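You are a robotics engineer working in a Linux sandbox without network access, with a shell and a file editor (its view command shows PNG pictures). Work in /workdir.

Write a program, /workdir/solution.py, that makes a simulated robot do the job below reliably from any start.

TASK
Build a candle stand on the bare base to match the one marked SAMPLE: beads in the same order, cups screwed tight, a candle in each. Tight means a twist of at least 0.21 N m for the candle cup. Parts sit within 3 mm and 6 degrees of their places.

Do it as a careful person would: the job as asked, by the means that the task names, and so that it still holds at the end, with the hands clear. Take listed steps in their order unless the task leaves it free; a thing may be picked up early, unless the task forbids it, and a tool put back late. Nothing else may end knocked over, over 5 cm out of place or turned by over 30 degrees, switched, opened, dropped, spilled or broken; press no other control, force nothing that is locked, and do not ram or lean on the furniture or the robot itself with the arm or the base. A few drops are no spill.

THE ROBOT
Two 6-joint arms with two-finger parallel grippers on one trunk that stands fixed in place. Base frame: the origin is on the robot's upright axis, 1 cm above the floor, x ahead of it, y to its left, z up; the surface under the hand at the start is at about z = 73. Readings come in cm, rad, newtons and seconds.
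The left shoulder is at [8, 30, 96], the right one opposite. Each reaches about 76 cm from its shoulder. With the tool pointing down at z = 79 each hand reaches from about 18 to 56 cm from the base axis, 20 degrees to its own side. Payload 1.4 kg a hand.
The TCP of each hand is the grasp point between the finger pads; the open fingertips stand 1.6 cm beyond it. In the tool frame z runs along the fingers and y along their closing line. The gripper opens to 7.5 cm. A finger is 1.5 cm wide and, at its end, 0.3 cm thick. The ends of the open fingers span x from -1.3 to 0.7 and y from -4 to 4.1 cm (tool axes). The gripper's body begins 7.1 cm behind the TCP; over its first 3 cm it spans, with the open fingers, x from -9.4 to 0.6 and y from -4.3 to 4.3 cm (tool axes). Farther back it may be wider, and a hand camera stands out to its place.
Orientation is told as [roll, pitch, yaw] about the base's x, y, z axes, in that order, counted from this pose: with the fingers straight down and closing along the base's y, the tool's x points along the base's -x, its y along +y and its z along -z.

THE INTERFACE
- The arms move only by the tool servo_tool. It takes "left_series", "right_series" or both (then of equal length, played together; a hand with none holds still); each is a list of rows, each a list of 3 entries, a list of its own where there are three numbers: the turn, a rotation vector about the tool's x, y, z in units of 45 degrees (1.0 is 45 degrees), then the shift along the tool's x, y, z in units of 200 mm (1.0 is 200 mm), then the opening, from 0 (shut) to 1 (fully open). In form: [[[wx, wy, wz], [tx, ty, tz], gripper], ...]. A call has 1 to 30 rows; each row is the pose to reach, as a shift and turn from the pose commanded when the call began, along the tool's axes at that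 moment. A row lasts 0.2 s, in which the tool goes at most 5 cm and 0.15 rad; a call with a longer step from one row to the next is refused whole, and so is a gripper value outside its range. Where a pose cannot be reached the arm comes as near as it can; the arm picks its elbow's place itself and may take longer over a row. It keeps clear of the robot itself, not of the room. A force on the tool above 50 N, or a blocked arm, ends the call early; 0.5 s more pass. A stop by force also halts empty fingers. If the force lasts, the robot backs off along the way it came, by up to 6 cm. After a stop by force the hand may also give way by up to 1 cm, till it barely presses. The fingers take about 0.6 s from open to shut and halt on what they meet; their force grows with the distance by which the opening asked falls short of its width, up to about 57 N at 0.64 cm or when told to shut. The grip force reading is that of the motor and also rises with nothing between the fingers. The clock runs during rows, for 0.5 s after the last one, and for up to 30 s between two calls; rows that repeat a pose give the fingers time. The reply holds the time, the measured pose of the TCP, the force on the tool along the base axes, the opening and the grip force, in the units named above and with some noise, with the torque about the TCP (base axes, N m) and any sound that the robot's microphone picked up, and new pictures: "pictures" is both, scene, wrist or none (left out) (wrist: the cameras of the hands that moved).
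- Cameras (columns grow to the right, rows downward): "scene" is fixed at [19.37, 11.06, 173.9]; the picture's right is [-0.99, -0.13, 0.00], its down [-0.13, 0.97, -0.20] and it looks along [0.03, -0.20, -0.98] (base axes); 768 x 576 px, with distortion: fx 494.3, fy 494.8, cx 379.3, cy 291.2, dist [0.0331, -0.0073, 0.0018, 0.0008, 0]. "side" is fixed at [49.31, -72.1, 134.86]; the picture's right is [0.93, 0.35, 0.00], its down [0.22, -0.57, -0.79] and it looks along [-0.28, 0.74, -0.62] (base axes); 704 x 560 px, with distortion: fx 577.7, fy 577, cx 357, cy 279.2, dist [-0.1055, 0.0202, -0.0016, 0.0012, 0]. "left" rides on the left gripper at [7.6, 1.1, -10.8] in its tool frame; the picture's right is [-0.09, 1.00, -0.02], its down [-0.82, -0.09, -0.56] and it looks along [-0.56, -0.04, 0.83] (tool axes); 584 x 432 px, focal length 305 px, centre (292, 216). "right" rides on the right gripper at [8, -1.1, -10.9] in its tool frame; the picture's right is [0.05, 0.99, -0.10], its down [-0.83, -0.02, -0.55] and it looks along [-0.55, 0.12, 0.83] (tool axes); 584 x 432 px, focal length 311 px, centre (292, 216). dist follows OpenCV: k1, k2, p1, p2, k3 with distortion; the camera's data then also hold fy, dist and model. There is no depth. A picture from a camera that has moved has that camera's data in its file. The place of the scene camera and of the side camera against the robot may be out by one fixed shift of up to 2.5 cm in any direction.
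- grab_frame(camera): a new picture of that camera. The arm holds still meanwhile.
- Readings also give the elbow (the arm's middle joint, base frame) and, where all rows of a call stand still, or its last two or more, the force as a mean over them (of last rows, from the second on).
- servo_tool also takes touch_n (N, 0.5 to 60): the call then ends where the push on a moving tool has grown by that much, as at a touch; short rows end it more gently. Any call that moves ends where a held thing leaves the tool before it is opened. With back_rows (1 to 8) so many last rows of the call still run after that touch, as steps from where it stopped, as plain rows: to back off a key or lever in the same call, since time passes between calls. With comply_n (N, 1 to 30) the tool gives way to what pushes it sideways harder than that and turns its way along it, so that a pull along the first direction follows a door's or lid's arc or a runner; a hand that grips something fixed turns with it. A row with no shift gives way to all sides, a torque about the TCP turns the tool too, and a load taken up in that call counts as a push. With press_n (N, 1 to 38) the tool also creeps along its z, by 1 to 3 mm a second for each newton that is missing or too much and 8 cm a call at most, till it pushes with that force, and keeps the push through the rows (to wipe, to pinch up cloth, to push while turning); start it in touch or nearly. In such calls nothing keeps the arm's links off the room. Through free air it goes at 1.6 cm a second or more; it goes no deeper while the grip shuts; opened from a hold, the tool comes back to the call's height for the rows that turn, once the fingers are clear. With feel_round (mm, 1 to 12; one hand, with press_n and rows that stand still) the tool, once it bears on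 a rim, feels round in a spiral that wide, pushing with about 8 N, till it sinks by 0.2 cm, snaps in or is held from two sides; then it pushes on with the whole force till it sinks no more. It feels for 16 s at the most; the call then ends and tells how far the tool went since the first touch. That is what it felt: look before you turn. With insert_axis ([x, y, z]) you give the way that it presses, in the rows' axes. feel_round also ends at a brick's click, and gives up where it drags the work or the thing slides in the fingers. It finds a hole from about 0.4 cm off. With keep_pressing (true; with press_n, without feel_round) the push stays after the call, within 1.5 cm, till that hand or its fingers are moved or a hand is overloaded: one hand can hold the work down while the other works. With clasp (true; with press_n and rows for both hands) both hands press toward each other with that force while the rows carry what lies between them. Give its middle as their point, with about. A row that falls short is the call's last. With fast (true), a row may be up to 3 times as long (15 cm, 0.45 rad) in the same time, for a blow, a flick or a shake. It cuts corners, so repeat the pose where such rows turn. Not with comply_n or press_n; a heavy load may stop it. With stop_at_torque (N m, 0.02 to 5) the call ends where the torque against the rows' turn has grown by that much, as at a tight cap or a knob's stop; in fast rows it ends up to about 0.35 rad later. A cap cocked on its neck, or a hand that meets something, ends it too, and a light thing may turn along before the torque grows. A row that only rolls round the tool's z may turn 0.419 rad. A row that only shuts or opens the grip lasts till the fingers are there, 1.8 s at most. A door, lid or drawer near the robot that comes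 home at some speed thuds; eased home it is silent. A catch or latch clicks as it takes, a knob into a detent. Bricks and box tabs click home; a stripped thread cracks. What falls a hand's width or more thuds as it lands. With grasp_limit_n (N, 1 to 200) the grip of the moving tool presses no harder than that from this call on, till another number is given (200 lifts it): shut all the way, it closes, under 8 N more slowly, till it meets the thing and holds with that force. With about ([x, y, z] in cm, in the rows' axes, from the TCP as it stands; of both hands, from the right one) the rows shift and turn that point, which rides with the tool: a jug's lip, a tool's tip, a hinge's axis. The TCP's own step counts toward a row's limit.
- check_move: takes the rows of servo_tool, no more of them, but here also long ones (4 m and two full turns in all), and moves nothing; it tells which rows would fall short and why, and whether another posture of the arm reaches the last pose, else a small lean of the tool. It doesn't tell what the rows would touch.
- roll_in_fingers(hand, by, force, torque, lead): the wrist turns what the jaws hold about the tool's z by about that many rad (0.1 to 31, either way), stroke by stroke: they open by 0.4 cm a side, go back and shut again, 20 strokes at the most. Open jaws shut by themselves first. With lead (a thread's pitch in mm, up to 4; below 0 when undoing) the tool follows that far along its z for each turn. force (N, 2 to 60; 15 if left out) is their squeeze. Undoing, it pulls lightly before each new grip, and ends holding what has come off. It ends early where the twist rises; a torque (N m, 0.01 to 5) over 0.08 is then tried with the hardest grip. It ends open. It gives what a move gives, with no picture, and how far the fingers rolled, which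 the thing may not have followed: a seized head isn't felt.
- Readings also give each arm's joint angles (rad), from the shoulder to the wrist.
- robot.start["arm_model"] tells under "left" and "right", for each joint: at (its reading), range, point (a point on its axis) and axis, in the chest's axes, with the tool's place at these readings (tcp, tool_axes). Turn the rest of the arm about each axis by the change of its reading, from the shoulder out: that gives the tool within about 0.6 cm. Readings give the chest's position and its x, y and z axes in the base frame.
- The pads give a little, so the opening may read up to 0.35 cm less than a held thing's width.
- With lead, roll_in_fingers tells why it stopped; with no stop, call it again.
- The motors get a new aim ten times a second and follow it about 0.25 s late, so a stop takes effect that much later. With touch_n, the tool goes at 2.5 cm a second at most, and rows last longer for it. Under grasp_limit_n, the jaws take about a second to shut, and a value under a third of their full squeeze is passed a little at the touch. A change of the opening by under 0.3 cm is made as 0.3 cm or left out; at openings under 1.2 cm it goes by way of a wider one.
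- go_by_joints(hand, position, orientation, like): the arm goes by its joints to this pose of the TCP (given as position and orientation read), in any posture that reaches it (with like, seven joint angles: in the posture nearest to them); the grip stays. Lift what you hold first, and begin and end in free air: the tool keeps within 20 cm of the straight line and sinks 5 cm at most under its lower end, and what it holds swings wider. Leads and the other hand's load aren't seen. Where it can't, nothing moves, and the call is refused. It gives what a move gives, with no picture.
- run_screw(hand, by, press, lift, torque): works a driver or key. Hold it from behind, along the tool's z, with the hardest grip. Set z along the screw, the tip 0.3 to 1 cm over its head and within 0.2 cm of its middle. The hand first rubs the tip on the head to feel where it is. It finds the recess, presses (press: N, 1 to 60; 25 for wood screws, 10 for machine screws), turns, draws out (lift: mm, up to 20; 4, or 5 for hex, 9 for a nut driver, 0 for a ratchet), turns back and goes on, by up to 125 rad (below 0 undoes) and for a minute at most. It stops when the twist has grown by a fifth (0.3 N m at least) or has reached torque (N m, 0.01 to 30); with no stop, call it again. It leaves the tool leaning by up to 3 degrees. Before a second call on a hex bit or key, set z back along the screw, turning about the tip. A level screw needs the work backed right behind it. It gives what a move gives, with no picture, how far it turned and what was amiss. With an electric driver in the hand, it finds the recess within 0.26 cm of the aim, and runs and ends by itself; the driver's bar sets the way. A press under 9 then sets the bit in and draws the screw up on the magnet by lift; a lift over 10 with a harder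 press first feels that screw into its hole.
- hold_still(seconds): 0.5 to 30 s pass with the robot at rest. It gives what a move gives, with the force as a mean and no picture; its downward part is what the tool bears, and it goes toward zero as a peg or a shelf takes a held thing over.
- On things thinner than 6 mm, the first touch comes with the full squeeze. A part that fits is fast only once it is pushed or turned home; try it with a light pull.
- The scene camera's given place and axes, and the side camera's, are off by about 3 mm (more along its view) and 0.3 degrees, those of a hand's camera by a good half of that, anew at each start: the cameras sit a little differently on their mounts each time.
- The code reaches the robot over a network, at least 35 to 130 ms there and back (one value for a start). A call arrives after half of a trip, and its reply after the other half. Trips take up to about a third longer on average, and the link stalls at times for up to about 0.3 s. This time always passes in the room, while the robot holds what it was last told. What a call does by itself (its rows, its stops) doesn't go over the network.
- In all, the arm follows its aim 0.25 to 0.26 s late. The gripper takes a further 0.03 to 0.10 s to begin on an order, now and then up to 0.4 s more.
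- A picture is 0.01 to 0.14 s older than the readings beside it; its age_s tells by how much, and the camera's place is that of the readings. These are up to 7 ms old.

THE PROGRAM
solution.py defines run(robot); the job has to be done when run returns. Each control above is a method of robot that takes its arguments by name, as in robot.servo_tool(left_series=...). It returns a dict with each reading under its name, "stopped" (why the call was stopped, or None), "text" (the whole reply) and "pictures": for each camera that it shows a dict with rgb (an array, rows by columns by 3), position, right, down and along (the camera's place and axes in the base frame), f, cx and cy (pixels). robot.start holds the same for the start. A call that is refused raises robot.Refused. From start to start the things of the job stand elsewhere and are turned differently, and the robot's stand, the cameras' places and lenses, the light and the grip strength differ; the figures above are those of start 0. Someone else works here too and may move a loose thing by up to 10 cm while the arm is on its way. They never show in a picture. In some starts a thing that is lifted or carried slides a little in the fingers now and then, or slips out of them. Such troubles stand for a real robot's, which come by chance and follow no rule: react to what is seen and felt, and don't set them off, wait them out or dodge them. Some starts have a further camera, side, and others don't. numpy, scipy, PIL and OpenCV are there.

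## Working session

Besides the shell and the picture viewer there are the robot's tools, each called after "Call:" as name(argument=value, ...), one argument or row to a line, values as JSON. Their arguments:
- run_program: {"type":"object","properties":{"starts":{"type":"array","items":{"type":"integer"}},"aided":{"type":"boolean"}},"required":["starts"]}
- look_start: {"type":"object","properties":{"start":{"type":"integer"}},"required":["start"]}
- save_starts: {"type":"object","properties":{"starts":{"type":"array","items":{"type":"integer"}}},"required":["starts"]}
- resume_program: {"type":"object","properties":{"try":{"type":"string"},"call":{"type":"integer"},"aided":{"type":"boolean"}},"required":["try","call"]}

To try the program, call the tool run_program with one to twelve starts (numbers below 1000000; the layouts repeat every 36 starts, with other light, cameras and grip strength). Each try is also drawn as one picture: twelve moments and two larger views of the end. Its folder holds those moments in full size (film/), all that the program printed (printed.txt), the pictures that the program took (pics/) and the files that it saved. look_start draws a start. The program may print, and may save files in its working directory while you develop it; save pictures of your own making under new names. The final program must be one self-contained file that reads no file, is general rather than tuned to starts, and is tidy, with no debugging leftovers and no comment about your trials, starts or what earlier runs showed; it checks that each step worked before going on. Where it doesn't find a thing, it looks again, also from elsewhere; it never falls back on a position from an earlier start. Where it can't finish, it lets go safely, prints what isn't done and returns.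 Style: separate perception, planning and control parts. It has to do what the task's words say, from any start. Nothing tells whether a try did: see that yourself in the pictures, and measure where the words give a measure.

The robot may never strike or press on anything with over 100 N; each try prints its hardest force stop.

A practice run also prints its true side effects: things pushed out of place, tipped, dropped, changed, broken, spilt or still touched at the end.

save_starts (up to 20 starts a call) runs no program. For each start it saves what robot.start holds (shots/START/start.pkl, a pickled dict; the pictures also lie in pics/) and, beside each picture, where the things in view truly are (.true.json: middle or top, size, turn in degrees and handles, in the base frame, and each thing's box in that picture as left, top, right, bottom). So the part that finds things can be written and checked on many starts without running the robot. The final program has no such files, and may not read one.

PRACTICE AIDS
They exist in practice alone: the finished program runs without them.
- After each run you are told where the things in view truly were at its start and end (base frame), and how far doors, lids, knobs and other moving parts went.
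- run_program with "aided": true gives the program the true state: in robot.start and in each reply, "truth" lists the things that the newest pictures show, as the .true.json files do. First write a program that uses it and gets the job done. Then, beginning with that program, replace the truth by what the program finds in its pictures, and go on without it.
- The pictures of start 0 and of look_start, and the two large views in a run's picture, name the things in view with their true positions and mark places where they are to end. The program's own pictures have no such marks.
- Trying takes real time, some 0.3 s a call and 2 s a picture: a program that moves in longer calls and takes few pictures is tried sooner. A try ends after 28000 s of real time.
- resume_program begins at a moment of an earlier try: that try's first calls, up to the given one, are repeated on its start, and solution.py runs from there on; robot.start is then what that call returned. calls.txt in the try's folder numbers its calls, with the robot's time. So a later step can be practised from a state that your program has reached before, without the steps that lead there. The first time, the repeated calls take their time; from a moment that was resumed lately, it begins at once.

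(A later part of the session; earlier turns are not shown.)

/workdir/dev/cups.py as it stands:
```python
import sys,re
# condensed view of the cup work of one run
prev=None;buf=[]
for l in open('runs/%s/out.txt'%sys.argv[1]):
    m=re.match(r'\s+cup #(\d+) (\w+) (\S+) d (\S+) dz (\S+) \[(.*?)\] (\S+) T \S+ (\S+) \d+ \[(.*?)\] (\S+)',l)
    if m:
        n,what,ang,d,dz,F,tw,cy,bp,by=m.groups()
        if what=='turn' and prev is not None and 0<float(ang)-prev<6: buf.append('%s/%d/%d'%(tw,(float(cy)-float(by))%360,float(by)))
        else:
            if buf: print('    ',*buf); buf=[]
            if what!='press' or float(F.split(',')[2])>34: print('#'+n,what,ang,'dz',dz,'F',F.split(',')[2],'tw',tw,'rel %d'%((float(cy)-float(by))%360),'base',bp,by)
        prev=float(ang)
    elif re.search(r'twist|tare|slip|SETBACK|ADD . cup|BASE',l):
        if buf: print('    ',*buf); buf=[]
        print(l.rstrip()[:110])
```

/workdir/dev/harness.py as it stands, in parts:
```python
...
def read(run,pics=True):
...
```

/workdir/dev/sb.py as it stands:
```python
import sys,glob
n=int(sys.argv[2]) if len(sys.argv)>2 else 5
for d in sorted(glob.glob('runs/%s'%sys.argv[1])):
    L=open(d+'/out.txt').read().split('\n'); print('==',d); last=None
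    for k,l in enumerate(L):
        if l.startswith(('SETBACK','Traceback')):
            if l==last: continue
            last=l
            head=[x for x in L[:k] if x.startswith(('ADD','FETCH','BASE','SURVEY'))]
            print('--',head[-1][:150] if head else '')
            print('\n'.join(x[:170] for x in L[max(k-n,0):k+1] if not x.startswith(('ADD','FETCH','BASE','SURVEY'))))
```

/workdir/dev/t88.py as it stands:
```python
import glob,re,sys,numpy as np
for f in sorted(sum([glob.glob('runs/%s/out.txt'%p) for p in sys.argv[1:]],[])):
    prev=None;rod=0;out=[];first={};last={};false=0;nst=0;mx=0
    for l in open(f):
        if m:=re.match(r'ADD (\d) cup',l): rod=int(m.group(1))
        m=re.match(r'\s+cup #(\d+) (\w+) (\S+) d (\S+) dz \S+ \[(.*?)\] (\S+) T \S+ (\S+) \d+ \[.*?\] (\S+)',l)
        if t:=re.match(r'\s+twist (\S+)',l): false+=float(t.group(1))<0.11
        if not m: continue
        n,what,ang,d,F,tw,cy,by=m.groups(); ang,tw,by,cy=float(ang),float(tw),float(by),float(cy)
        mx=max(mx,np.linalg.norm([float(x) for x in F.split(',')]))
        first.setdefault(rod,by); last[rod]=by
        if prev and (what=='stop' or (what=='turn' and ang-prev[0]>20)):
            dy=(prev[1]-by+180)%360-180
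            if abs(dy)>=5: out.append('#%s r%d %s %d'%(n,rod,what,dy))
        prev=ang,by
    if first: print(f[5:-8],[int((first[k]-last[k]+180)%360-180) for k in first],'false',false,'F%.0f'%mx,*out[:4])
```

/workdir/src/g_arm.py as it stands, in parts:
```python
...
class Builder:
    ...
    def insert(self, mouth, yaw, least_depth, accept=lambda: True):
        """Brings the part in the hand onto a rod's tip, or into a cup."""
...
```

Call:
run_program(
  starts=[250,252,253,254,255,256,257,258,259,260,261,262],
  aided=true,
)

```text
start 250: the program ran to its end; ended at 1548 s after 865 calls; force stops 0; side effects: none; picture: runs/045_start250/film.png
truly, at the start (base frame, cm): bare stand base middle [40.8, 4.7, 79.9], turned 64.0 degrees; crystal bead middle [32.7, -11.7, 75.6], turned 133.0 degrees; pearl bead middle [23.6, -25.0, 75.6], turned -22.0 degrees; wax candle middle [40.5, -21.2, 77.8], turned 13.0 degrees; metal bead middle [38.6, 35.2, 75.6], turned 111.0 degrees; pearl bead middle [62.1, 23.1, 75.6], turned 108.0 degrees; crystal bead middle [27.9, 6.7, 75.6], turned 74.0 degrees; metal bead middle [43.9, 27.6, 75.6], turned 174.0 degrees; wax candle middle [27.4, -16.6, 77.8], turned -108.0 degrees; crystal bead middle [29.0, 25.5, 75.6], turned 163.0 degrees; pearl bead middle [53.2, 7.5, 75.6], turned -41.0 degrees; wax candle middle [31.6, -26.1, 77.8], turned 171.0 degrees; candle cup middle [22.0, -8.0, 75.9], turned -31.0 degrees; candle cup middle [29.5, 17.7, 75.9], turned -73.0 degrees; candle cup middle [25.9, 40.3, 75.9], turned 77.0 degrees
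truly, at the end (base frame, cm): bare stand base middle [40.7, 5.9, 79.9], turned 63.0 degrees; crystal bead middle [40.7, 6.0, 81.5], turned 94.0 degrees; pearl bead middle [40.7, 6.0, 79.4], turned 140.0 degrees; wax candle middle [44.5, 13.4, 84.8], turned 33.0 degrees; metal bead middle [40.8, 6.0, 77.3], turned 64.0 degrees; pearl bead middle [44.5, 13.4, 79.4], turned 55.0 degrees; crystal bead middle [44.4, 13.4, 77.3], turned 96.0 degrees; metal bead middle [40.7, 5.9, 83.5], turned 138.0 degrees; wax candle middle [37.0, -1.5, 84.8], turned -163.0 degrees; crystal bead middle [37.0, -1.5, 77.3], turned 125.0 degrees; pearl bead middle [37.0, -1.5, 79.4], turned 10.0 degrees; wax candle middle [40.8, 6.0, 89.0], turned -125.0 degrees; candle cup middle [40.7, 5.9, 85.8], turned 30.0 degrees; candle cup middle [44.5, 13.3, 81.7], turned -54.0 degrees; candle cup middle [37.0, -1.5, 81.7], turned -65.0 degrees; earring box middle [36.8, 56.2, 75.4], turned -115.0 degrees
truly, parts that move: pink mailer right inner wall turns from 90 (shut) to 0 (open) degrees: 0 at the start, 0 to 0 on the way, 0 at the end
Done: the stand matches the sample.

start 252: the program ran to its end; ended at 1338 s after 748 calls; force stops 0; side effects: none; picture: runs/045_start252/film.png
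truly, at the start (base frame, cm): bare stand base middle [33.8, -7.1, 78.6], turned -99.0 degrees; crystal bead middle [47.8, 12.0, 74.1], turned -46.0 degrees; pearl bead middle [23.2, 0.3, 74.1], turned -117.0 degrees; wax candle middle [18.6, -22.3, 76.4], turned -17.0 degrees; metal bead middle [35.8, 9.3, 74.1], turned 10.0 degrees; pearl bead middle [25.8, 12.9, 74.1], turned -120.0 degrees; crystal bead middle [22.9, -34.9, 74.1], turned -149.0 degrees; metal bead middle [53.8, -0.8, 74.1], turned 74.0 degrees; wax candle middle [24.7, -16.2, 76.4], turned -149.0 degrees; crystal bead middle [31.3, 11.7, 74.1], turned -114.0 degrees; pearl bead middle [35.1, 27.7, 74.1], turned -128.0 degrees; wax candle middle [48.6, -19.7, 76.4], turned -65.0 degrees; candle cup middle [37.0, -34.3, 74.4], turned 68.0 degrees; candle cup middle [56.3, 5.2, 74.4], turned 112.0 degrees; candle cup middle [39.5, 16.5, 74.4], turned -111.0 degrees; earring box middle [45.7, 44.1, 73.9], turned -86.0 degrees
truly, at the end (base frame, cm): bare stand base middle [33.6, -7.2, 78.6], turned -98.0 degrees; crystal bead middle [33.6, -7.2, 80.2], turned -148.0 degrees; pearl bead middle [32.4, -15.7, 78.0], turned -179.0 degrees; wax candle middle [33.6, -7.1, 88.0], turned 6.0 degrees; metal bead middle [33.6, -7.2, 75.9], turned -48.0 degrees; pearl bead middle [34.9, 1.3, 78.0], turned -138.0 degrees; crystal bead middle [34.9, 1.4, 75.9], turned -132.0 degrees; metal bead middle [33.6, -7.2, 82.3], turned 84.0 degrees; wax candle middle [32.3, -15.7, 83.7], turned 143.0 degrees; crystal bead middle [32.4, -15.7, 75.9], turned -113.0 degrees; pearl bead middle [33.6, -7.1, 78.0], turned -145.0 degrees; wax candle middle [35.0, 1.4, 83.7], turned -31.0 degrees; candle cup middle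 [32.4, -15.7, 80.4], turned -146.0 degrees; candle cup middle [33.6, -7.2, 84.7], turned -172.0 degrees; candle cup middle [34.9, 1.3, 80.4], turned -23.0 degrees; earring box middle [45.7, 44.1, 73.9], turned -86.0 degrees
truly, parts that move: pink mailer right inner wall turns from 90 (shut) to 0 (open) degrees: -0 at the start, -0 to -0 on the way, -0 at the end
Done: the stand matches the sample.

start 253: the program ran to its end; ended at 1298 s after 767 calls; force stops 0; side effects: none; picture: runs/045_start253/film.png
truly, at the start (base frame, cm): bare stand base middle [57.0, 13.7, 79.1], turned 110.0 degrees; crystal bead middle [40.1, 18.2, 74.9], turned -64.0 degrees; pearl bead middle [64.1, 18.3, 74.9], turned -168.0 degrees; wax candle middle [41.0, 1.3, 77.1], turned -136.0 degrees; metal bead middle [43.5, 32.7, 74.9], turned 10.0 degrees; pearl bead middle [30.5, 43.0, 74.9], turned -45.0 degrees; crystal bead middle [50.9, -11.7, 74.9], turned -1.0 degrees; metal bead middle [43.8, 41.6, 74.9], turned -94.0 degrees; wax candle middle [64.2, -8.0, 77.1], turned -15.0 degrees; crystal bead middle [48.2, 10.1, 74.9], turned 89.0 degrees; pearl bead middle [38.1, 28.9, 74.9], turned 60.0 degrees; wax candle middle [37.4, 5.6, 77.1], turned -87.0 degrees; candle cup middle [40.7, 48.7, 75.2], turned -70.0 degrees; candle cup middle [38.5, -18.0, 75.2], turned -70.0 degrees; candle cup middle [69.1, 10.5, 75.2], turned 163.0 degrees
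truly, at the end (base frame, cm): bare stand base middle [45.2, 22.0, 79.1], turned 49.0 degrees; crystal bead middle [39.8, 15.9, 76.6], turned -93.0 degrees; pearl bead middle [45.1, 22.0, 78.6], turned 179.0 degrees; wax candle middle [50.6, 28.2, 84.0], turned -98.0 degrees; metal bead middle [45.1, 22.1, 76.6], turned -18.0 degrees; pearl bead middle [39.8, 15.9, 78.6], turned -108.0 degrees; crystal bead middle [45.1, 22.1, 80.7], turned -14.0 degrees; metal bead middle [45.1, 22.0, 82.7], turned -120.0 degrees; wax candle middle [45.2, 22.0, 88.1], turned 30.0 degrees; crystal bead middle [50.5, 28.2, 76.6], turned 116.0 degrees; pearl bead middle [50.5, 28.2, 78.6], turned 47.0 degrees; wax candle middle [39.8, 15.9, 84.0], turned -71.0 degrees; candle cup middle [39.8, 15.9, 80.9], turned 142.0 degrees; candle cup middle [50.6, 28.2, 80.9], turned 152.0 degrees; candle cup middle [45.2, 22.0, 85.0], turned -39.0 degrees; earring box middle [37.5, 66.1, 74.8], turned -61.0 degrees
Done: the stand matches the sample.

start 254: the program ran to its end; ended at 1514 s after 815 calls; force stops 0; side effects: none; picture: runs/045_start254/film.png
truly, at the start (base frame, cm): bare stand base middle [43.9, 9.7, 79.8], turned -69.0 degrees; crystal bead middle [52.6, 17.7, 75.4], turned 123.0 degrees; pearl bead middle [29.1, 28.1, 75.4], turned 140.0 degrees; wax candle middle [48.4, -15.0, 77.7], turned -36.0 degrees; metal bead middle [31.2, 18.0, 75.4], turned -25.0 degrees; pearl bead middle [30.6, 4.6, 75.4], turned -128.0 degrees; crystal bead middle [59.5, 33.4, 75.4], turned 18.0 degrees; metal bead middle [33.9, 33.4, 75.4], turned -46.0 degrees; wax candle middle [31.8, -12.6, 77.7], turned 9.0 degrees; crystal bead middle [22.9, 44.0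, 75.4], turned -135.0 degrees; pearl bead middle [50.7, -8.8, 75.4], turned 62.0 degrees; wax candle middle [60.8, -2.0, 77.7], turned -152.0 degrees; candle cup middle [36.2, 24.8, 75.7], turned 103.0 degrees; candle cup middle [31.2, -1.2, 75.7], turned -106.0 degrees; candle cup middle [36.1, 2.8, 75.7], turned 117.0 degrees; earring box middle [28.0, 63.6, 76.7], turned -85.0 degrees
truly, at the end (base frame, cm): bare stand base middle [43.6, 18.1, 79.8], turned -110.0 degrees; crystal bead middle [46.5, 26.1, 77.2], turned 132.0 degrees; pearl bead middle [40.7, 10.1, 79.3], turned 113.0 degrees; wax candle middle [46.5, 26.1, 84.9], turned 27.0 degrees; metal bead middle [43.6, 18.1, 77.2], turned -3.0 degrees; pearl bead middle [46.4, 26.1, 79.3], turned -84.0 degrees; crystal bead middle [43.7, 18.1, 81.4], turned 101.0 degrees; metal bead middle [43.6, 18.1, 83.5], turned -71.0 degrees; wax candle middle [40.8, 10.1, 84.9], turned 98.0 degrees; crystal bead middle [40.7, 10.2, 77.2], turned -103.0 degrees; pearl bead middle [43.7, 18.1, 79.3], turned -30.0 degrees; wax candle middle [43.6, 18.1, 89.1], turned -141.0 degrees; candle cup middle [40.7, 10.1, 81.7], turned -179.0 degrees; candle cup middle [46.5, 26.1, 81.7], turned 177.0 degrees; candle cup middle [43.6, 18.1, 85.9], turned 18.0 degrees; earring box middle [28.0, 63.6, 76.7], turned -85.0 degrees
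Looking again: a cup is not where it was.
Done: the stand matches the sample.

start 255: the program ran to its end; ended at 1465 s after 823 calls; force stops 0; side effects: none; picture: runs/045_start255/film.png
truly, at the start (base frame, cm): bare stand base middle [58.5, 5.1, 80.1], turned 88.0 degrees; crystal bead middle [31.1, 9.5, 75.8], turned -134.0 degrees; pearl bead middle [33.2, 27.4, 75.8], turned -111.0 degrees; wax candle middle [37.9, -2.3, 78.0], turned 17.0 degrees; metal bead middle [45.0, 19.7, 75.8], turned -150.0 degrees; pearl bead middle [58.4, -14.3, 75.8], turned -3.0 degrees; crystal bead middle [46.3, 29.8, 75.8], turned 70.0 degrees; metal bead middle [42.3, 0.8, 75.8], turned -1.0 degrees; wax candle middle [64.0, -20.4, 78.0], turned 9.0 degrees; crystal bead middle [47.8, 13.1, 75.8], turned -15.0 degrees; pearl bead middle [43.9, -10.6, 75.8], turned -138.0 degrees; wax candle middle [58.9, -18.6, 78.0], turned 93.0 degrees; candle cup middle [55.6, 37.5, 76.1], turned 168.0 degrees; candle cup middle [54.0, 30.2, 76.1], turned 121.0 degrees; candle cup middle [42.6, 12.0, 76.1], turned -179.0 degrees; earring box middle [40.6, 55.3, 75.6], turned -46.0 degrees
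truly, at the end (base frame, cm): bare stand base middle [40.1, 38.8, 80.1], turned 16.0 degrees; crystal bead middle [32.2, 36.4, 77.5], turned -167.0 degrees; pearl bead middle [32.2, 36.5, 79.5], turned -142.0 degrees; wax candle middle [32.2, 36.5, 84.9], turned 77.0 degrees; metal bead middle [40.1, 38.8, 77.5], turned -130.0 degrees; pearl bead middle [40.1, 38.8, 79.6], turned -81.0 degrees; crystal bead middle [47.9, 41.1, 77.5], turned 81.0 degrees; metal bead middle [40.1, 38.8, 83.6], turned 18.0 degrees; wax candle middle [40.1, 38.9, 89.0], turned 97.0 degrees; crystal bead middle [40.1, 38.8, 81.6], turned 17.0 degrees; pearl bead middle [48.0, 41.2, 79.5], turned -119.0 degrees; wax candle middle [48.0, 41.2, 84.9], turned 73.0 degrees; candle cup middle [40.1, 38.8, 85.9], turned -28.0 degrees; candle cup middle [47.9, 41.1, 81.8], turned -140.0 degrees; candle cup middle [32.2, 36.5, 81.8], turned -55.0 degrees; earring box middle [40.6, 55.3, 75.6], turned -46.0 degrees
Done: the stand matches the sample.

start 256: the program ran to its end; ended at 1663 s after 902 calls; force stops 0; side effects: none; picture: runs/045_start256/film.png
truly, at the start (base frame, cm): bare stand base middle [46.1, -3.5, 80.2], turned 70.0 degrees; crystal bead middle [28.4, 29.7, 75.8], turned 33.0 degrees; pearl bead middle [41.0, 12.4, 75.8], turned -151.0 degrees; wax candle middle [24.4, -17.8, 78.0], turned -159.0 degrees; metal bead middle [44.8, 30.8, 75.8], turned -42.0 degrees; pearl bead middle [32.5, -8.5, 75.8], turned 135.0 degrees; crystal bead middle [34.0, 14.5, 75.8], turned -165.0 degrees; metal bead middle [46.9, 13.2, 75.8], turned 26.0 degrees; wax candle middle [27.0, 9.3, 78.0], turned 56.0 degrees; crystal bead middle [45.5, 44.9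, 75.8], turned -16.0 degrees; pearl bead middle [33.2, 5.2, 75.8], turned -153.0 degrees; wax candle middle [58.1, -20.7, 78.0], turned 138.0 degrees; candle cup middle [25.9, 2.1, 76.0], turned 12.0 degrees; candle cup middle [57.7, 8.9, 76.0], turned -69.0 degrees; candle cup middle [40.2, 33.5, 76.0], turned -161.0 degrees
truly, at the end (base frame, cm): bare stand base middle [41.6, -9.0, 80.2], turned 108.0 degrees; crystal bead middle [44.2, -17.2, 77.5], turned -28.0 degrees; pearl bead middle [41.7, -9.1, 79.6], turned -103.0 degrees; wax candle middle [44.3, -17.1, 85.2], turned -174.0 degrees; metal bead middle [41.7, -9.0, 83.9], turned -20.0 degrees; pearl bead middle [44.3, -17.1, 79.6], turned 97.0 degrees; crystal bead middle [41.7, -9.1, 81.8], turned 113.0 degrees; metal bead middle [41.6, -9.1, 77.5], turned 70.0 degrees; wax candle middle [39.0, -1.0, 85.2], turned 35.0 degrees; crystal bead middle [39.0, -1.0, 77.5], turned -144.0 degrees; pearl bead middle [39.1, -0.9, 79.6], turned -152.0 degrees; wax candle middle [41.7, -9.1, 89.5], turned -141.0 degrees; candle cup middle [44.3, -17.1, 82.0], turned 4.0 degrees; candle cup middle [39.0, -1.0, 82.0], turned -150.0 degrees; candle cup middle [41.6, -9.0, 86.2], turned 32.0 degrees; earring box middle [37.8, 59.6, 75.6], turned -69.0 degrees
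Looking again: the crystal is not where it was.
Looking again: no crystal was found.
Done: the stand matches the sample.

start 257: the program ran to its end; ended at 1470 s after 827 calls; force stops 0; side effects: none; picture: runs/045_start257/film.png
truly, at the start (base frame, cm): bare stand base middle [61.9, 1.3, 78.6], turned -75.0 degrees; crystal bead middle [59.6, 20.6, 74.4], turned -150.0 degrees; pearl bead middle [35.0, -8.3, 74.4], turned -19.0 degrees; wax candle middle [39.9, -14.5, 76.5], turned 5.0 degrees; metal bead middle [35.2, 25.2, 74.4], turned 180.0 degrees; pearl bead middle [55.9, 36.8, 74.4], turned -34.0 degrees; crystal bead middle [50.1, -19.2, 74.4], turned 153.0 degrees; metal bead middle [39.6, -29.8, 74.4], turned -78.0 degrees; wax candle middle [67.7, -12.2, 76.5], turned -97.0 degrees; crystal bead middle [47.5, -13.7, 74.4], turned -11.0 degrees; pearl bead middle [33.0, 18.8, 74.4], turned 152.0 degrees; wax candle middle [42.9, -0.3, 76.5], turned 33.0 degrees; candle cup middle [34.1, 6.6, 74.6], turned -102.0 degrees; candle cup middle [47.1, 20.4, 74.6], turned -102.0 degrees; candle cup middle [43.9, 14.7, 74.6], turned -1.0 degrees; earring box middle [43.3, 50.4, 74.2], turned -46.0 degrees
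truly, at the end (base frame, cm): bare stand base middle [42.4, 31.5, 78.6], turned -23.0 degrees; crystal bead middle [49.8, 28.3, 76.0], turned 143.0 degrees; pearl bead middle [34.9, 34.7, 78.1], turned 88.0 degrees; wax candle middle [34.9, 34.7, 83.4], turned 79.0 degrees; metal bead middle [42.5, 31.6, 76.0], turned -154.0 degrees; pearl bead middle [42.4, 31.5, 78.1], turned 36.0 degrees; crystal bead middle [42.4, 31.4, 80.1], turned 49.0 degrees; metal bead middle [42.4, 31.4, 82.1], turned -167.0 degrees; wax candle middle [42.4, 31.5, 87.5], turned -33.0 degrees; crystal bead middle [34.9, 34.6, 76.0], turned -157.0 degrees; pearl bead middle [49.9, 28.3, 78.1], turned 171.0 degrees; wax candle middle [49.9, 28.3, 83.4], turned 70.0 degrees; candle cup middle [49.9, 28.3, 80.3], turned -154.0 degrees; candle cup middle [42.4, 31.5, 84.4], turned -126.0 degrees; candle cup middle [34.9, 34.7, 80.3], turned -18.0 degrees; earring box middle [43.3, 50.4, 74.2], turned -46.0 degrees
Looking again: a metal is not where it was.
Done: the stand matches the sample.

start 258: the program ran to its end; ended at 1378 s after 766 calls; force stops 0; side effects: none; picture: runs/045_start258/film.png
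truly, at the start (base frame, cm): bare stand base middle [52.8, 47.7, 79.3], turned -82.0 degrees; crystal bead middle [32.9, 37.1, 74.7], turned -98.0 degrees; pearl bead middle [48.4, 22.6, 74.7], turned -165.0 degrees; wax candle middle [29.4, 15.0, 77.0], turned -142.0 degrees; metal bead middle [53.1, 14.3, 74.7], turned -8.0 degrees; pearl bead middle [30.5, 50.2, 74.7], turned 19.0 degrees; crystal bead middle [55.0, 3.3, 74.7], turned -35.0 degrees; metal bead middle [65.4, 6.9, 74.7], turned 1.0 degrees; wax candle middle [37.0, 1.3, 77.0], turned -42.0 degrees; crystal bead middle [49.0, 11.5, 74.7], turned -17.0 degrees; pearl bead middle [67.8, -1.9, 74.7], turned 93.0 degrees; wax candle middle [53.2, 31.2, 77.0], turned 172.0 degrees; candle cup middle [29.7, 21.1, 75.0], turned -141.0 degrees; candle cup middle [38.1, 14.4, 75.0], turned 107.0 degrees; candle cup middle [39.2, 20.7, 75.0], turned -86.0 degrees
truly, at the end (base frame, cm): bare stand base middle [41.8, 40.5, 79.3], turned -84.0 degrees; crystal bead middle [42.6, 31.8, 76.5], turned -68.0 degrees; pearl bead middle [40.9, 49.2, 78.7], turned -139.0 degrees; wax candle middle [42.7, 31.8, 84.5], turned -106.0 degrees; metal bead middle [41.8, 40.5, 76.5], turned 62.0 degrees; pearl bead middle [42.7, 31.8, 78.7], turned -20.0 degrees; crystal bead middle [41.8, 40.6, 80.9], turned 5.0 degrees; metal bead middle [41.9, 40.6, 83.1], turned 35.0 degrees; wax candle middle [40.8, 49.3, 84.5], turned 32.0 degrees; crystal bead middle [40.8, 49.3, 76.5], turned -11.0 degrees; pearl bead middle [41.9, 40.5, 78.7], turned 143.0 degrees; wax candle middle [41.7, 40.6, 88.9], turned -142.0 degrees; candle cup middle [42.7, 31.8, 81.2], turned 123.0 degrees; candle cup middle [41.8, 40.5, 85.6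], turned 88.0 degrees; candle cup middle [40.8, 49.3, 81.2], turned -39.0 degrees; earring box middle [30.3, 66.4, 74.5], turned -21.0 degrees
Done: the stand matches the sample.

start 259: the program ran to its end; ended at 1456 s after 826 calls; force stops 0; side effects: none; picture: runs/045_start259/film.png
truly, at the start (base frame, cm): bare stand base middle [32.4, 4.5, 80.2], turned -27.0 degrees; crystal bead middle [22.6, -25.1, 75.9], turned -69.0 degrees; pearl bead middle [31.4, 17.9, 75.9], turned -25.0 degrees; wax candle middle [35.7, -8.3, 78.1], turned -111.0 degrees; metal bead middle [33.0, -19.9, 75.9], turned 148.0 degrees; pearl bead middle [22.0, -8.5, 75.9], turned 177.0 degrees; crystal bead middle [29.3, 41.9, 75.9], turned 116.0 degrees; metal bead middle [49.2, 4.7, 75.9], turned -165.0 degrees; wax candle middle [47.4, -3.1, 78.1], turned 134.0 degrees; crystal bead middle [35.3, 24.7, 75.9], turned 58.0 degrees; pearl bead middle [44.2, 22.7, 75.9], turned 175.0 degrees; wax candle middle [41.0, -16.2, 78.1], turned -24.0 degrees; candle cup middle [45.4, 30.2, 76.2], turned -56.0 degrees; candle cup middle [34.4, 33.6, 76.2], turned -17.0 degrees; candle cup middle [54.1, 10.4, 76.2], turned 89.0 degrees; sample candle stand middle [59.6, -13.6, 83.7], turned -78.0 degrees
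truly, at the end (base frame, cm): bare stand base middle [32.6, 4.7, 80.2], turned -29.0 degrees; crystal bead middle [32.6, 4.7, 81.8], turned -31.0 degrees; pearl bead middle [39.9, 0.7, 79.7], turned -45.0 degrees; wax candle middle [39.9, 0.7, 85.2], turned -54.0 degrees; metal bead middle [32.6, 4.7, 83.8], turned -89.0 degrees; pearl bead middle [32.6, 4.7, 79.7], turned -157.0 degrees; crystal bead middle [39.9, 0.7, 77.6], turned 57.0 degrees; metal bead middle [32.5, 4.7, 77.6], turned 132.0 degrees; wax candle middle [25.4, 8.8, 85.2], turned 20.0 degrees; crystal bead middle [25.3, 8.8, 77.6], turned 107.0 degrees; pearl bead middle [25.3, 8.7, 79.7], turned 87.0 degrees; wax candle middle [32.6, 4.8, 89.3], turned -54.0 degrees; candle cup middle [25.3, 8.7, 82.0], turned 112.0 degrees; candle cup middle [39.9, 0.7, 82.0], turned -172.0 degrees; candle cup middle [32.6, 4.7, 86.2], turned 31.0 degrees; earring box middle [45.7, 53.6, 75.8], turned -50.0 degrees
truly, parts that move: pink mailer right inner wall turns from 90 (shut) to 0 (open) degrees: 0 at the start, 0 to 0 on the way, 0 at the end
Done: the stand matches the sample.

start 260: the program ran to its end; ended at 1428 s after 803 calls; force stops 0; side effects: none; picture: runs/045_start260/film.png
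truly, at the start (base frame, cm): bare stand base middle [46.8, 3.4, 78.3], turned 86.0 degrees; crystal bead middle [63.1, 33.6, 74.0], turned 157.0 degrees; pearl bead middle [29.4, -3.3, 74.0], turned -88.0 degrees; wax candle middle [40.2, -25.3, 76.2], turned 107.0 degrees; metal bead middle [30.9, 38.7, 74.0], turned 22.0 degrees; pearl bead middle [37.2, -4.3, 74.0], turned 14.0 degrees; crystal bead middle [57.1, -2.5, 74.0], turned 53.0 degrees; metal bead middle [56.3, 22.0, 74.0], turned -152.0 degrees; wax candle middle [56.0, 3.4, 76.2], turned 135.0 degrees; crystal bead middle [31.6, 28.1, 74.0], turned -102.0 degrees; pearl bead middle [32.0, 16.2, 74.0], turned -96.0 degrees; wax candle middle [52.7, -26.4, 76.2], turned -166.0 degrees; candle cup middle [60.5, -11.0, 74.3], turned 16.0 degrees; candle cup middle [34.7, 4.5, 74.3], turned 109.0 degrees; candle cup middle [52.9, 28.5, 74.3], turned -101.0 degrees
truly, at the end (base frame, cm): bare stand base middle [42.8, 16.0, 78.3], turned 95.0 degrees; crystal bead middle [42.1, 24.1, 75.7], turned 131.0 degrees; pearl bead middle [42.0, 24.2, 77.7], turned -53.0 degrees; wax candle middle [42.1, 24.2, 83.1], turned -166.0 degrees; metal bead middle [42.8, 16.0, 75.7], turned -20.0 degrees; pearl bead middle [42.8, 16.0, 77.7], turned 41.0 degrees; crystal bead middle [42.9, 16.0, 79.8], turned 74.0 degrees; metal bead middle [42.7, 15.9, 81.8], turned -103.0 degrees; wax candle middle [43.6, 7.8, 83.1], turned 132.0 degrees; crystal bead middle [43.6, 7.8, 75.7], turned -115.0 degrees; pearl bead middle [43.5, 7.9, 77.7], turned -72.0 degrees; wax candle middle [42.8, 16.0, 87.2], turned -133.0 degrees; candle cup middle [42.8, 16.0, 84.1], turned 178.0 degrees; candle cup middle [43.5, 7.8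, 80.0], turned -150.0 degrees; candle cup middle [42.1, 24.1, 80.0], turned 10.0 degrees; earring box middle [43.8, 49.6, 73.8], turned -44.0 degrees
Done: the stand matches the sample.

start 261: the program ran to its end; ended at 1561 s after 883 calls; force stops 0; side effects: none; picture: runs/045_start261/film.png
truly, at the start (base frame, cm): bare stand base middle [47.7, 13.0, 79.4], turned 4.0 degrees; crystal bead middle [29.7, 30.8, 75.2], turned -32.0 degrees; pearl bead middle [30.5, 22.8, 75.2], turned 19.0 degrees; wax candle middle [46.2, -4.9, 77.3], turned -79.0 degrees; metal bead middle [43.7, 41.4, 75.2], turned -140.0 degrees; pearl bead middle [40.2, 29.8, 75.2], turned -176.0 degrees; crystal bead middle [35.9, 29.1, 75.2], turned -54.0 degrees; metal bead middle [59.8, 21.3, 75.2], turned 70.0 degrees; wax candle middle [51.2, -9.9, 77.3], turned -25.0 degrees; crystal bead middle [62.7, -5.1, 75.2], turned 111.0 degrees; pearl bead middle [38.7, 36.3, 75.2], turned -98.0 degrees; wax candle middle [63.3, -17.2, 77.3], turned -70.0 degrees; candle cup middle [32.2, -9.7, 75.4], turned -38.0 degrees; candle cup middle [42.3, -17.1, 75.4], turned 120.0 degrees; candle cup middle [56.1, 41.4, 75.4], turned -72.0 degrees
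truly, at the end (base frame, cm): bare stand base middle [41.6, 15.7, 79.4], turned 17.0 degrees; crystal bead middle [33.9, 13.3, 76.9], turned -92.0 degrees; pearl bead middle [33.9, 13.4, 78.9], turned -22.0 degrees; wax candle middle [33.9, 13.4, 84.2], turned -43.0 degrees; metal bead middle [41.6, 15.8, 76.9], turned -176.0 degrees; pearl bead middle [41.6, 15.8, 78.9], turned 165.0 degrees; crystal bead middle [49.3, 18.2, 76.9], turned -74.0 degrees; metal bead middle [41.6, 15.8, 82.9], turned -120.0 degrees; wax candle middle [49.3, 18.2, 84.2], turned 50.0 degrees; crystal bead middle [41.6, 15.8, 80.9], turned 112.0 degrees; pearl bead middle [49.3, 18.1, 78.9], turned -69.0 degrees; wax candle middle [41.6, 15.8, 88.3], turned -20.0 degrees; candle cup middle [33.8, 13.3, 81.1], turned -166.0 degrees; candle cup middle [41.6, 15.7, 85.2], turned 134.0 degrees; candle cup middle [49.3, 18.2, 81.1], turned -45.0 degrees; earring box middle [39.1, 64.9, 75.1], turned -58.0 degrees
Looking again: the crystal is not where it was.
Done: the stand matches the sample.

start 262: the program ran to its end; ended at 1556 s after 862 calls; force stops 0; side effects: none; picture: runs/045_start262/film.png
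truly, at the start (base frame, cm): bare stand base middle [37.5, -16.3, 79.2], turned -173.0 degrees; crystal bead middle [40.4, 11.7, 74.7], turned -154.0 degrees; pearl bead middle [50.6, -30.9, 74.7], turned 65.0 degrees; wax candle middle [60.6, -32.4, 77.0], turned -43.0 degrees; metal bead middle [48.8, -1.7, 74.7], turned -96.0 degrees; pearl bead middle [48.8, 15.8, 74.7], turned -163.0 degrees; crystal bead middle [40.5, 29.9, 74.7], turned 62.0 degrees; metal bead middle [34.9, 24.0, 74.7], turned -145.0 degrees; wax candle middle [56.9, -21.6, 77.0], turned -54.0 degrees; crystal bead middle [31.6, 10.8, 74.7], turned 97.0 degrees; pearl bead middle [25.8, 21.4, 74.7], turned -154.0 degrees; wax candle middle [32.2, -23.8, 77.0], turned 150.0 degrees; candle cup middle [40.4, 3.3, 75.0], turned -123.0 degrees; candle cup middle [61.7, -12.4, 75.0], turned -180.0 degrees; candle cup middle [41.0, -2.1, 75.0], turned -61.0 degrees; earring box middle [40.7, 41.7, 74.5], turned -146.0 degrees
truly, at the end (base frame, cm): bare stand base middle [37.4, -16.4, 79.2], turned -168.0 degrees; crystal bead middle [45.8, -14.7, 76.5], turned 144.0 degrees; pearl bead middle [28.9, -18.3, 78.6], turned -155.0 degrees; wax candle middle [37.4, -16.5, 88.6], turned -16.0 degrees; metal bead middle [37.3, -16.5, 76.5], turned -25.0 degrees; pearl bead middle [37.3, -16.4, 78.6], turned 151.0 degrees; crystal bead middle [37.4, -16.4, 80.8], turned -10.0 degrees; metal bead middle [37.3, -16.5, 82.9], turned 155.0 degrees; wax candle middle [45.8, -14.6, 84.3], turned 48.0 degrees; crystal bead middle [29.0, -18.3, 76.5], turned 138.0 degrees; pearl bead middle [45.8, -14.6, 78.6], turned 169.0 degrees; wax candle middle [28.9, -18.3, 84.3], turned -166.0 degrees; candle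 cup middle [45.8, -14.6, 81.0], turned 51.0 degrees; candle cup middle [37.4, -16.4, 85.3], turned -12.0 degrees; candle cup middle [29.0, -18.3, 81.0], turned 50.0 degrees; earring box middle [40.7, 41.7, 74.5], turned -146.0 degrees
truly, parts that move: pink mailer left front ear turns from 90 (shut) to 0 (open) degrees: -0 at the start, -0 to -0 on the way, -0 at the end; pink mailer front wall turns from 90 (shut) to 0 (open) degrees: 0 at the start, 0 to 0 on the way, 0 at the end; pink mailer right front ear turns from 90 (shut) to 0 (open) degrees: -0 at the start, -0 to -0 on the way, -0 at the end
Looking again: the crystal is not where it was.
Done: the stand matches the sample.
```

```bash
cd /workdir && for d in runs/045*; do echo -n "${d#runs/045_start}: "; grep -E "^  (twist|tare|slip)" $d/out.txt | awk '/tare/{printf "| t%s ",$2} /twist/{ if ($2>0.11) printf "%s%s ",$2,($5?"p":""); else printf "."} /slip/{gsub(/[\[\]]/," "); if ($2>1.6||$3>1.6||$4>1.6) printf "S "}'; echo; done; python3 dev/t88.py '045*'; python3 dev/sb.py '045*' 3 | cut -c1-200
```

```text
250: | t0.04 ....0.16p S 0.37 | t0.03 .0.22p S 0.43 | t0.06 ...0.19p S 0.43 
252: | t0.09 0.39 | t0.09 0.39 | t0.11 0.18p 0.35 
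253: | t0.09 0.35 | t0.09 .0.38 | t0.07 0.27p 0.17p 0.53 
254: | t0.08 0.35 | t0.09 0.40 | t0.08 0.38 
255: | t0.06 0.41 | t0.04 0.28p 0.38 | t0.07 0.34 
256: | t0.13 0.35 | t0.10 0.21p 0.44 | t0.11 0.19p 0.38 
257: | t0.11 0.34 | t0.07 0.37 | t0.07 0.38 
258: | t0.06 0.30p 0.40 | t0.06 0.38 | t0.07 0.36 
259: | t0.07 .0.23p 0.38 S S S S S | t0.07 0.39 | t0.08 .0.38 
260: | t0.08 ..0.37 | t0.10 0.26p 0.36 | t0.07 ..0.35 
261: | t0.11 0.24p 0.43 | t0.11 .0.37 | t0.12 .0.22p 0.35 
262: | t0.09 0.35 | t0.12 0.35 | t0.11 0.37 
045_start250 [3, -1, -2] false 8 F44
045_start252 [0, 0, -1] false 0 F41
045_start253 [0, -3, -2] false 0 F45
045_start254 [0, 0, 0] false 0 F31
045_start255 [1, 1, 0] false 0 F43
045_start256 [0, 2, 0] false 0 F43
045_start257 [-2, 1, 0] false 0 F31
045_start258 [1, 0, 0] false 0 F32
045_start259 [2, -1, 1] false 2 F32
045_start260 [-1, 2, -1] false 4 F44
045_start261 [0, -3, 0] false 2 F41
045_start262 [0, -4, -3] false 0 F32
== runs/045_start250
== runs/045_start252
== runs/045_start253
== runs/045_start254
-- ADD 2 cup left [30.42 -1.05] t 726
    settle [-0.06 -0.07 -0.01] [ 0.2  -0.01 -0.35  0.14 -0.44  0.63]
   align [-0.    0.08 -0.07] 0.72
   look #407 base None n 2 play [ 0.03 -0.04  0.03] tb 74.16 sc 1.003 cup[30 -1] 0.05
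SETBACK a cup is not where it was
== runs/045_start255
== runs/045_start256
-- ADD 0 crystal right [34.63 14.48] t 151
   look #84 base None n 4 play [ 0.02 -0.01 -0.01] tb 74.56 sc 1.004 cry[35 14] 0.09
   align [-0.06  0.11  0.06] 7.00
   look #86 base 0.66 n 10 play [ 0.06 -0.05 -0.02] tb 74.57 sc 1.004 cry[35 14] 0.04
SETBACK the crystal is not where it was
-- ADD 1 pearl right [33.08  4.95] t 574
   look #359 base 0.48 n 3 play [ 0.01  0.03 -0.01] tb 74.57 sc 1.004
  on pearl 0.50
step #359
SETBACK no crystal was found
== runs/045_start257
-- ADD 1 metal left [35.62 25.41] t 374
    settle [-0.05 -0.05 -0.01] [ 0.27 -0.45 -0.06  0.15  0.29  0.4 ]
   align [ 0.03  0.21 -0.06] 1.96
   look #221 base 0.56 n 4 play [ 0.   -0.06  0.01] tb 73.40 sc 0.968 met[36 25] 0.08
SETBACK a metal is not where it was
== runs/045_start258
== runs/045_start259
== runs/045_start260
== runs/045_start261
-- ADD 2 crystal left [35.5  29.14] t 208
   look #128 base 0.67 n 5 play [ 0.   -0.05 -0.  ] tb 74.34 sc 0.965 cry[36 29] 0.07
   align [0. 0. 0.] 5.69
   look #130 base 0.59 n 7 play [ 0.   -0.05  0.01] tb 74.34 sc 0.965 cry[36 29] 0.08
SETBACK the crystal is not where it was
== runs/045_start262
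-- ADD 2 crystal right [33.21  6.15] t 234
   look #133 base None n 4 play [ 0.03 -0.02  0.01] tb 73.78 sc 1.015 cry[33  6] 0.06
   align [0.05 0.07 0.05] 4.50
   look #135 base None n 7 play [ 0.01  0.   -0.  ] tb 73.78 sc 1.015 cry[33  6] 0.07
SETBACK the crystal is not where it was
```

```bash
cd /workdir && python3 dev/cups.py 045_start259 | grep -n "" | sed -n '8,36p' | cut -c1-130; echo; python3 dev/cups.py 045_start253 | tail -14 | cut -c1-130; grep -n "class Rec" -A22 dev/harness.py
```

```text
8:  twist 0.01 friction 0.10
9:#389 turn 200 dz -1.00 F  23.0 tw 0.09 rel 232 base 32.4, 4.3 -28.0
10:#398 turn 200 dz -0.89 F  25.8 tw 0.06 rel 32 base 32.4, 4.4 -28.0
11:#407 stop 160 dz -0.26 F  1.0 tw -0.04 rel 233 base 32.4, 4.4 -28.0
12:     0.15/238/-28 0.18/236/-28 0.29/233/-28 0.35/229/-28 0.3/226/-28 0.34/222/-28
13:  twist 0.23 friction 0.09 plateau
14:  slip [0.99 1.   1.01] -0
15:     0.41/218/-27 0.48/217/-29
16:  twist 0.38 friction 0.07
17:  slip [1.66 1.68 1.72] 1
18:  slip [1.61 1.64 1.7 ] 2
19:  slip [1.58 1.61 1.66] 1
20:ADD 2 cup left [44.44 30.04] t 801
21:#498 turn 80 dz -0.11 F  6.1 tw 0.08 rel 268 base 34.0, 4.0 -29.0
22:  slip [1.64 1.67 1.73] 1
23:  slip [1.74 1.77 1.82] 1
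24:  slip [1.46 1.47 1.48] 1
25:     0.1/266/-28 0.1/263/-28 0.07/260/-28 0.03/256/-28 0.06/253/-28 0.07/249/-28
26:  tare 0.07
27:#536 turn 110 dz -0.48 F  27.8 tw 0.07 rel 161 base 33.7, 4.1 -28.0
28:#544 turn 110 dz -0.55 F  22.3 tw 0.1 rel 55 base 33.7, 4.1 -28.0
29:#552 turn 110 dz -0.28 F  23.1 tw 0.04 rel 305 base 33.6, 4.1 -28.0
30:#562 turn 110 dz -0.45 F  25.7 tw 0.15 rel 199 base 33.6, 4.1 -28.0
31:#570 turn 110 dz -0.40 F  24.2 tw 0.09 rel 87 base 33.6, 4.1 -28.0
32:#578 turn 110 dz -0.34 F  23.8 tw 0.09 rel 336 base 33.6, 4.1 -28.0
33:#587 turn 110 dz -0.88 F  23.0 tw 0.05 rel 236 base 33.6, 4.1 -28.0
34:#596 stop 78 dz -0.25 F  0.7 tw -0.1 rel 155 base 33.6, 4.1 -28.0
35:     0.18/154/-28 0.31/151/-28 0.31/148/-28 0.35/144/-28 0.46/141/-28 0.47/141/-28
36:  twist 0.39 friction 0.08

#605 turn 200 dz -0.69 F  25.1 tw 0.1 rel 256 base 45.9, 21.6 47.0
#614 turn 200 dz -0.78 F  27.0 tw 0.15 rel 57 base 45.9, 21.6 47.0
#622 stop 113 dz -0.04 F  0.8 tw -0.09 rel 303 base 45.9, 21.6 47.0
     0.26/301/47 0.28/298/47 0.3/295/47 0.4/292/47 0.35/289/47 0.41/286/47
  twist 0.27 friction 0.09 plateau
  slip [0.87 0.46 0.36] -3
#641 press 0 dz -1.41 F  41.9 tw 0.12 rel 286 base 46.0, 21.6 47.0
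     0.31/285/47 0.13/289/47 0.19/287/47 0.26/283/47 0.24/280/47 0.27/276/47
  twist 0.17 friction 0.07 plateau
  slip [0.17 0.64 1.41] -5
#658 press 0 dz -1.37 F  41.8 tw -0.02 rel 276 base 45.2, 22.0 49.0
     0.53/275/49 0.68/272/49
  twist 0.53 friction 0.07
  slip [0.19 0.54 1.28] -5
23:class Rec:
24-    """records calls; pictures are read back from pics/"""
25-    def __init__(s,robot):
26-        s._r=robot; s.start=robot.start; s.Refused=robot.Refused; s.n=0; s.last=robot.start
27-        s._f=open('rec.pkl','wb'); pickle.dump(('start',{},slim(robot.start)),s._f); s._f.flush()
28-    def __getattr__(s,name):
29-        def call(**kw):
30-            s.n+=1
31-            try: rep=getattr(s._r,name)(**kw)
32-            except s.Refused as e:
33-                P('REFUSED',s.n,name,e); pickle.dump((name,kw,{'refused':str(e)}),s._f); raise
34-            pickle.dump((name,kw,slim(rep)),s._f); s._f.flush(); s.last={**s.last,**rep}
35-            extra=[l for l in rep.get('text','').split('\n') if l and 'joints allow' not in l and not l.startswith(('left_','right_','chest','t:','pictures','picture'))]
36-            if name!='grab_frame' and (rep.get('stopped') or extra): P('  #%d'%s.n,'TEXT',str(extra)[:400])
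37-            return rep
38-        return call
39-def read(run,pics=True):
40-    import cv2
41-    out=[];f=open(run+'/rec.pkl','rb')
42-    while True:
43-        try: out.append(pickle.load(f))
44-        except Exception: break
45-    class Pic(dict):
```

```bash
cd /workdir && grep -n -A16 "twist 0.38 friction 0.07" runs/045_start259/out.txt | cut -c1-120 | head -20; cat > dev/t90.py <<'EOF'
import sys; sys.path.insert(0,'/workdir/dev')
from harness import *
R=read('/workdir/runs/'+sys.argv[1],False); a,b=map(int,sys.argv[2:4])
for n in range(a,b):
    name,kw,rep=R[n]
    if name!='servo_tool': continue
    h='left' if 'left_series' in kw else 'right'
    T=rep.get('truth'); T=T['things'] if isinstance(T,dict) else T
    bb=[t for t in T or [] if 'bare' in t['name']]
    print(n,len(kw[h+'_series']),np.round(np.array(kw[h+'_series'][-1][1])*20,2),rep[h+'_position'],rep[h+'_force'],rep[h+'_grip_width'],*([bb[0]['centre'],bb[0]['yaw'],bb[0]['tilt']] if bb else []))
EOF
python3 dev/t90.py 045_start259 420 442; grep -E "cup #64[1-7]" runs/045_start253/out.txt | cut -c1-110
```

```text
394:  twist 0.38 friction 0.07
395-   look #435 base 0.47 n 2 play [-0.01 -0.04  0.  ] tb 75.01 sc 0.984
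396-  slip [1.66 1.68 1.72] 1
397-   align [-0.01 -0.12  0.07] 2.57
398-   look #437 base 0.47 n 4 play [ 0.04  0.08 -0.  ] tb 74.99 sc 0.984
399-    settle [-0.18  0.15 -0.84] [ 0.28  0.42  0.8  -0.42 -0.4   0.64]
400-    settle [ 0.05  0.   -0.1 ] [ 0.23  0.65  0.49 -0.25 -0.47  0.64]
401-   look #444 base 0.55 n 4 play [-0.06 -0.02 -0.01] tb 74.97 sc 0.984
402-  slip [1.61 1.64 1.7 ] 2
403-   look #446 base 0.54 n 4 play [-0.09 -0.09  0.  ] tb 74.96 sc 0.984
404-    settle [ 0.04 -0.02  0.31] [ 0.23  0.4   0.44 -0.13 -0.43  0.67]
405-   look #452 base 0.60 n 4 play [-0.    0.01  0.01] tb 74.96 sc 0.984
406-  slip [1.58 1.61 1.66] 1
407-   look #454 base 0.53 n 4 play [ 0.    0.04 -0.01] tb 74.98 sc 0.984
408-    settle [ 0.16 -0.08  0.2 ] [ 0.24  0.62 -0.32  0.28 -0.32  0.65]
409-    settle [0.04 0.05 0.01] [ 0.16  0.52 -0.15  0.16 -0.42  0.67]
410-   look #461 base 0.54 n 4 play [0.01 0.02 0.01] tb 74.96 sc 0.984
421 29 [ 0.24 -0.59 -1.77] [39.74, -0.87, 85.53] [-4.4, 4.1, -0.5] 5.62 [33.1, 3.7, 80.2] -27.0 0
423 7 [0.06 0.06 2.88] [39.9, -0.78, 83.23] [-1.9, 0.3, 1.3] 5.62 [33.1, 3.7, 80.2] -27.0 0
424 7 [-0.01 -0.14  0.15] [40.07, -1.1, 83.09] [0.5, -0.4, 0.9] 5.62 [33.1, 3.7, 80.2] -27.0 0
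425 2 [0. 0. 0.] [40.0, -1.01, 82.9] [-2.2, 1.6, 0.2] 3.51 [33.1, 3.7, 80.2] -27.0 0
426 13 [-1.94 10.37 11.46] [39.28, -0.25, 77.65] [-1.0, 1.2, 24.3] 3.0 [33.0, 3.9, 80.3] -27.0 0
427 3 [-0.01  1.55  2.44] [39.06, -0.14, 77.15] [5.2, -5.3, 30.1] 3.0 [33.0, 4.0, 80.2] -27.0 0
428 1 [0. 0. 0.] [39.04, -0.14, 77.14] [2.4, -3.7, 30.2] 3.0 [33.0, 4.0, 80.2] -27.0 0
429 1 [0. 0. 0.] [39.04, -0.14, 77.14] [2.8, -3.4, 31.3] 3.0 [33.0, 4.0, 80.2] -27.0 0
430 1 [-0.03 -0.38 -0.07] [39.09, -0.1, 77.12] [-3.8, 0.0, 31.9] 3.0 [33.0, 4.0, 80.2] -27.0 0
431 1 [-0.05 -0.38 -0.06] [39.27, -0.03, 77.12] [-4.7, 2.5, 29.8] 3.0 [33.3, 4.3, 80.2] -29.0 0
432 15 [ -1.52  -5.   -17.12] [40.63, -0.67, 79.53] [-7.9, 6.3, -8.8] 3.0 [33.9, 4.1, 81.0] -28.0 1
433 2 [0. 0. 0.] [40.03, -0.87, 82.1] [-1.1, 0.6, -1.0] 4.89 [34.0, 4.0, 80.2] -29.0 0
434 1 [-0.69 -0.26 -0.57] [40.48, -0.63, 82.99] [-1.9, 1.5, -0.4] 4.89 [34.0, 4.0, 80.2] -29.0 0
436 19 [-0.75 -0.62 -2.45] [41.34, -0.38, 85.21] [4.1, -3.7, 2.0] 5.59 [34.0, 4.0, 80.2] -29.0 0
438 7 [-0.08 -0.3   2.87] [41.15, -0.73, 82.3] [5.0, -4.9, 1.7] 5.59 [34.0, 4.0, 80.2] -29.0 0
439 8 [-0.16  0.05 -0.58] [41.37, -0.86, 83.03] [5.2, -4.8, 0.5] 5.59 [34.0, 4.0, 80.2] -29.0 0
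440 2 [0. 0. 0.] [41.43, -0.76, 82.89] [1.1, -1.9, 0.2] 3.54 [34.0, 4.0, 80.2] -29.0 0
441 10 [ 1.53 -0.55  0.1 ] [41.16, -0.82, 82.95] [5.6, -4.1, -0.6] 3.54 [34.0, 4.0, 80.2] -29.0 0
   cup #641 press 0 d 0.0 dz -1.41 [3.7, -1.9, 41.9] 0.12 T 85.0 -27.0 0 [46.0, 21.6] 47.0 0
   cup #642 turn 4 d 0.0 dz -1.44 [-3.0, -0.6, 40.1] 0.31 T 85.0 -28.0 0 [46.0, 21.6] 47.0 0
   cup #643 turn 7 d 0.0 dz -5.06 [2.5, -2.0, 26.1] 0.13 T 85.0 -24.0 0 [45.3, 21.8] 47.0 0
   cup #644 turn 10 d 0.0 dz -5.06 [1.9, -1.5, 27.0] 0.19 T 85.0 -26.0 0 [45.3, 21.8] 47.0 0
   cup #645 turn 14 d 0.0 dz -5.05 [-0.8, -1.5, 26.0] 0.26 T 85.0 -30.0 0 [45.3, 21.8] 47.0 0
   cup #646 turn 18 d 0.0 dz -5.05 [-1.9, -0.9, 25.8] 0.24 T 85.0 -33.0 0 [45.3, 21.8] 47.0 0
   cup #647 turn 21 d 0.0 dz -5.05 [0.1, -3.1, 26.2] 0.27 T 85.0 -37.0 0 [45.3, 21.8] 47.0 0
```

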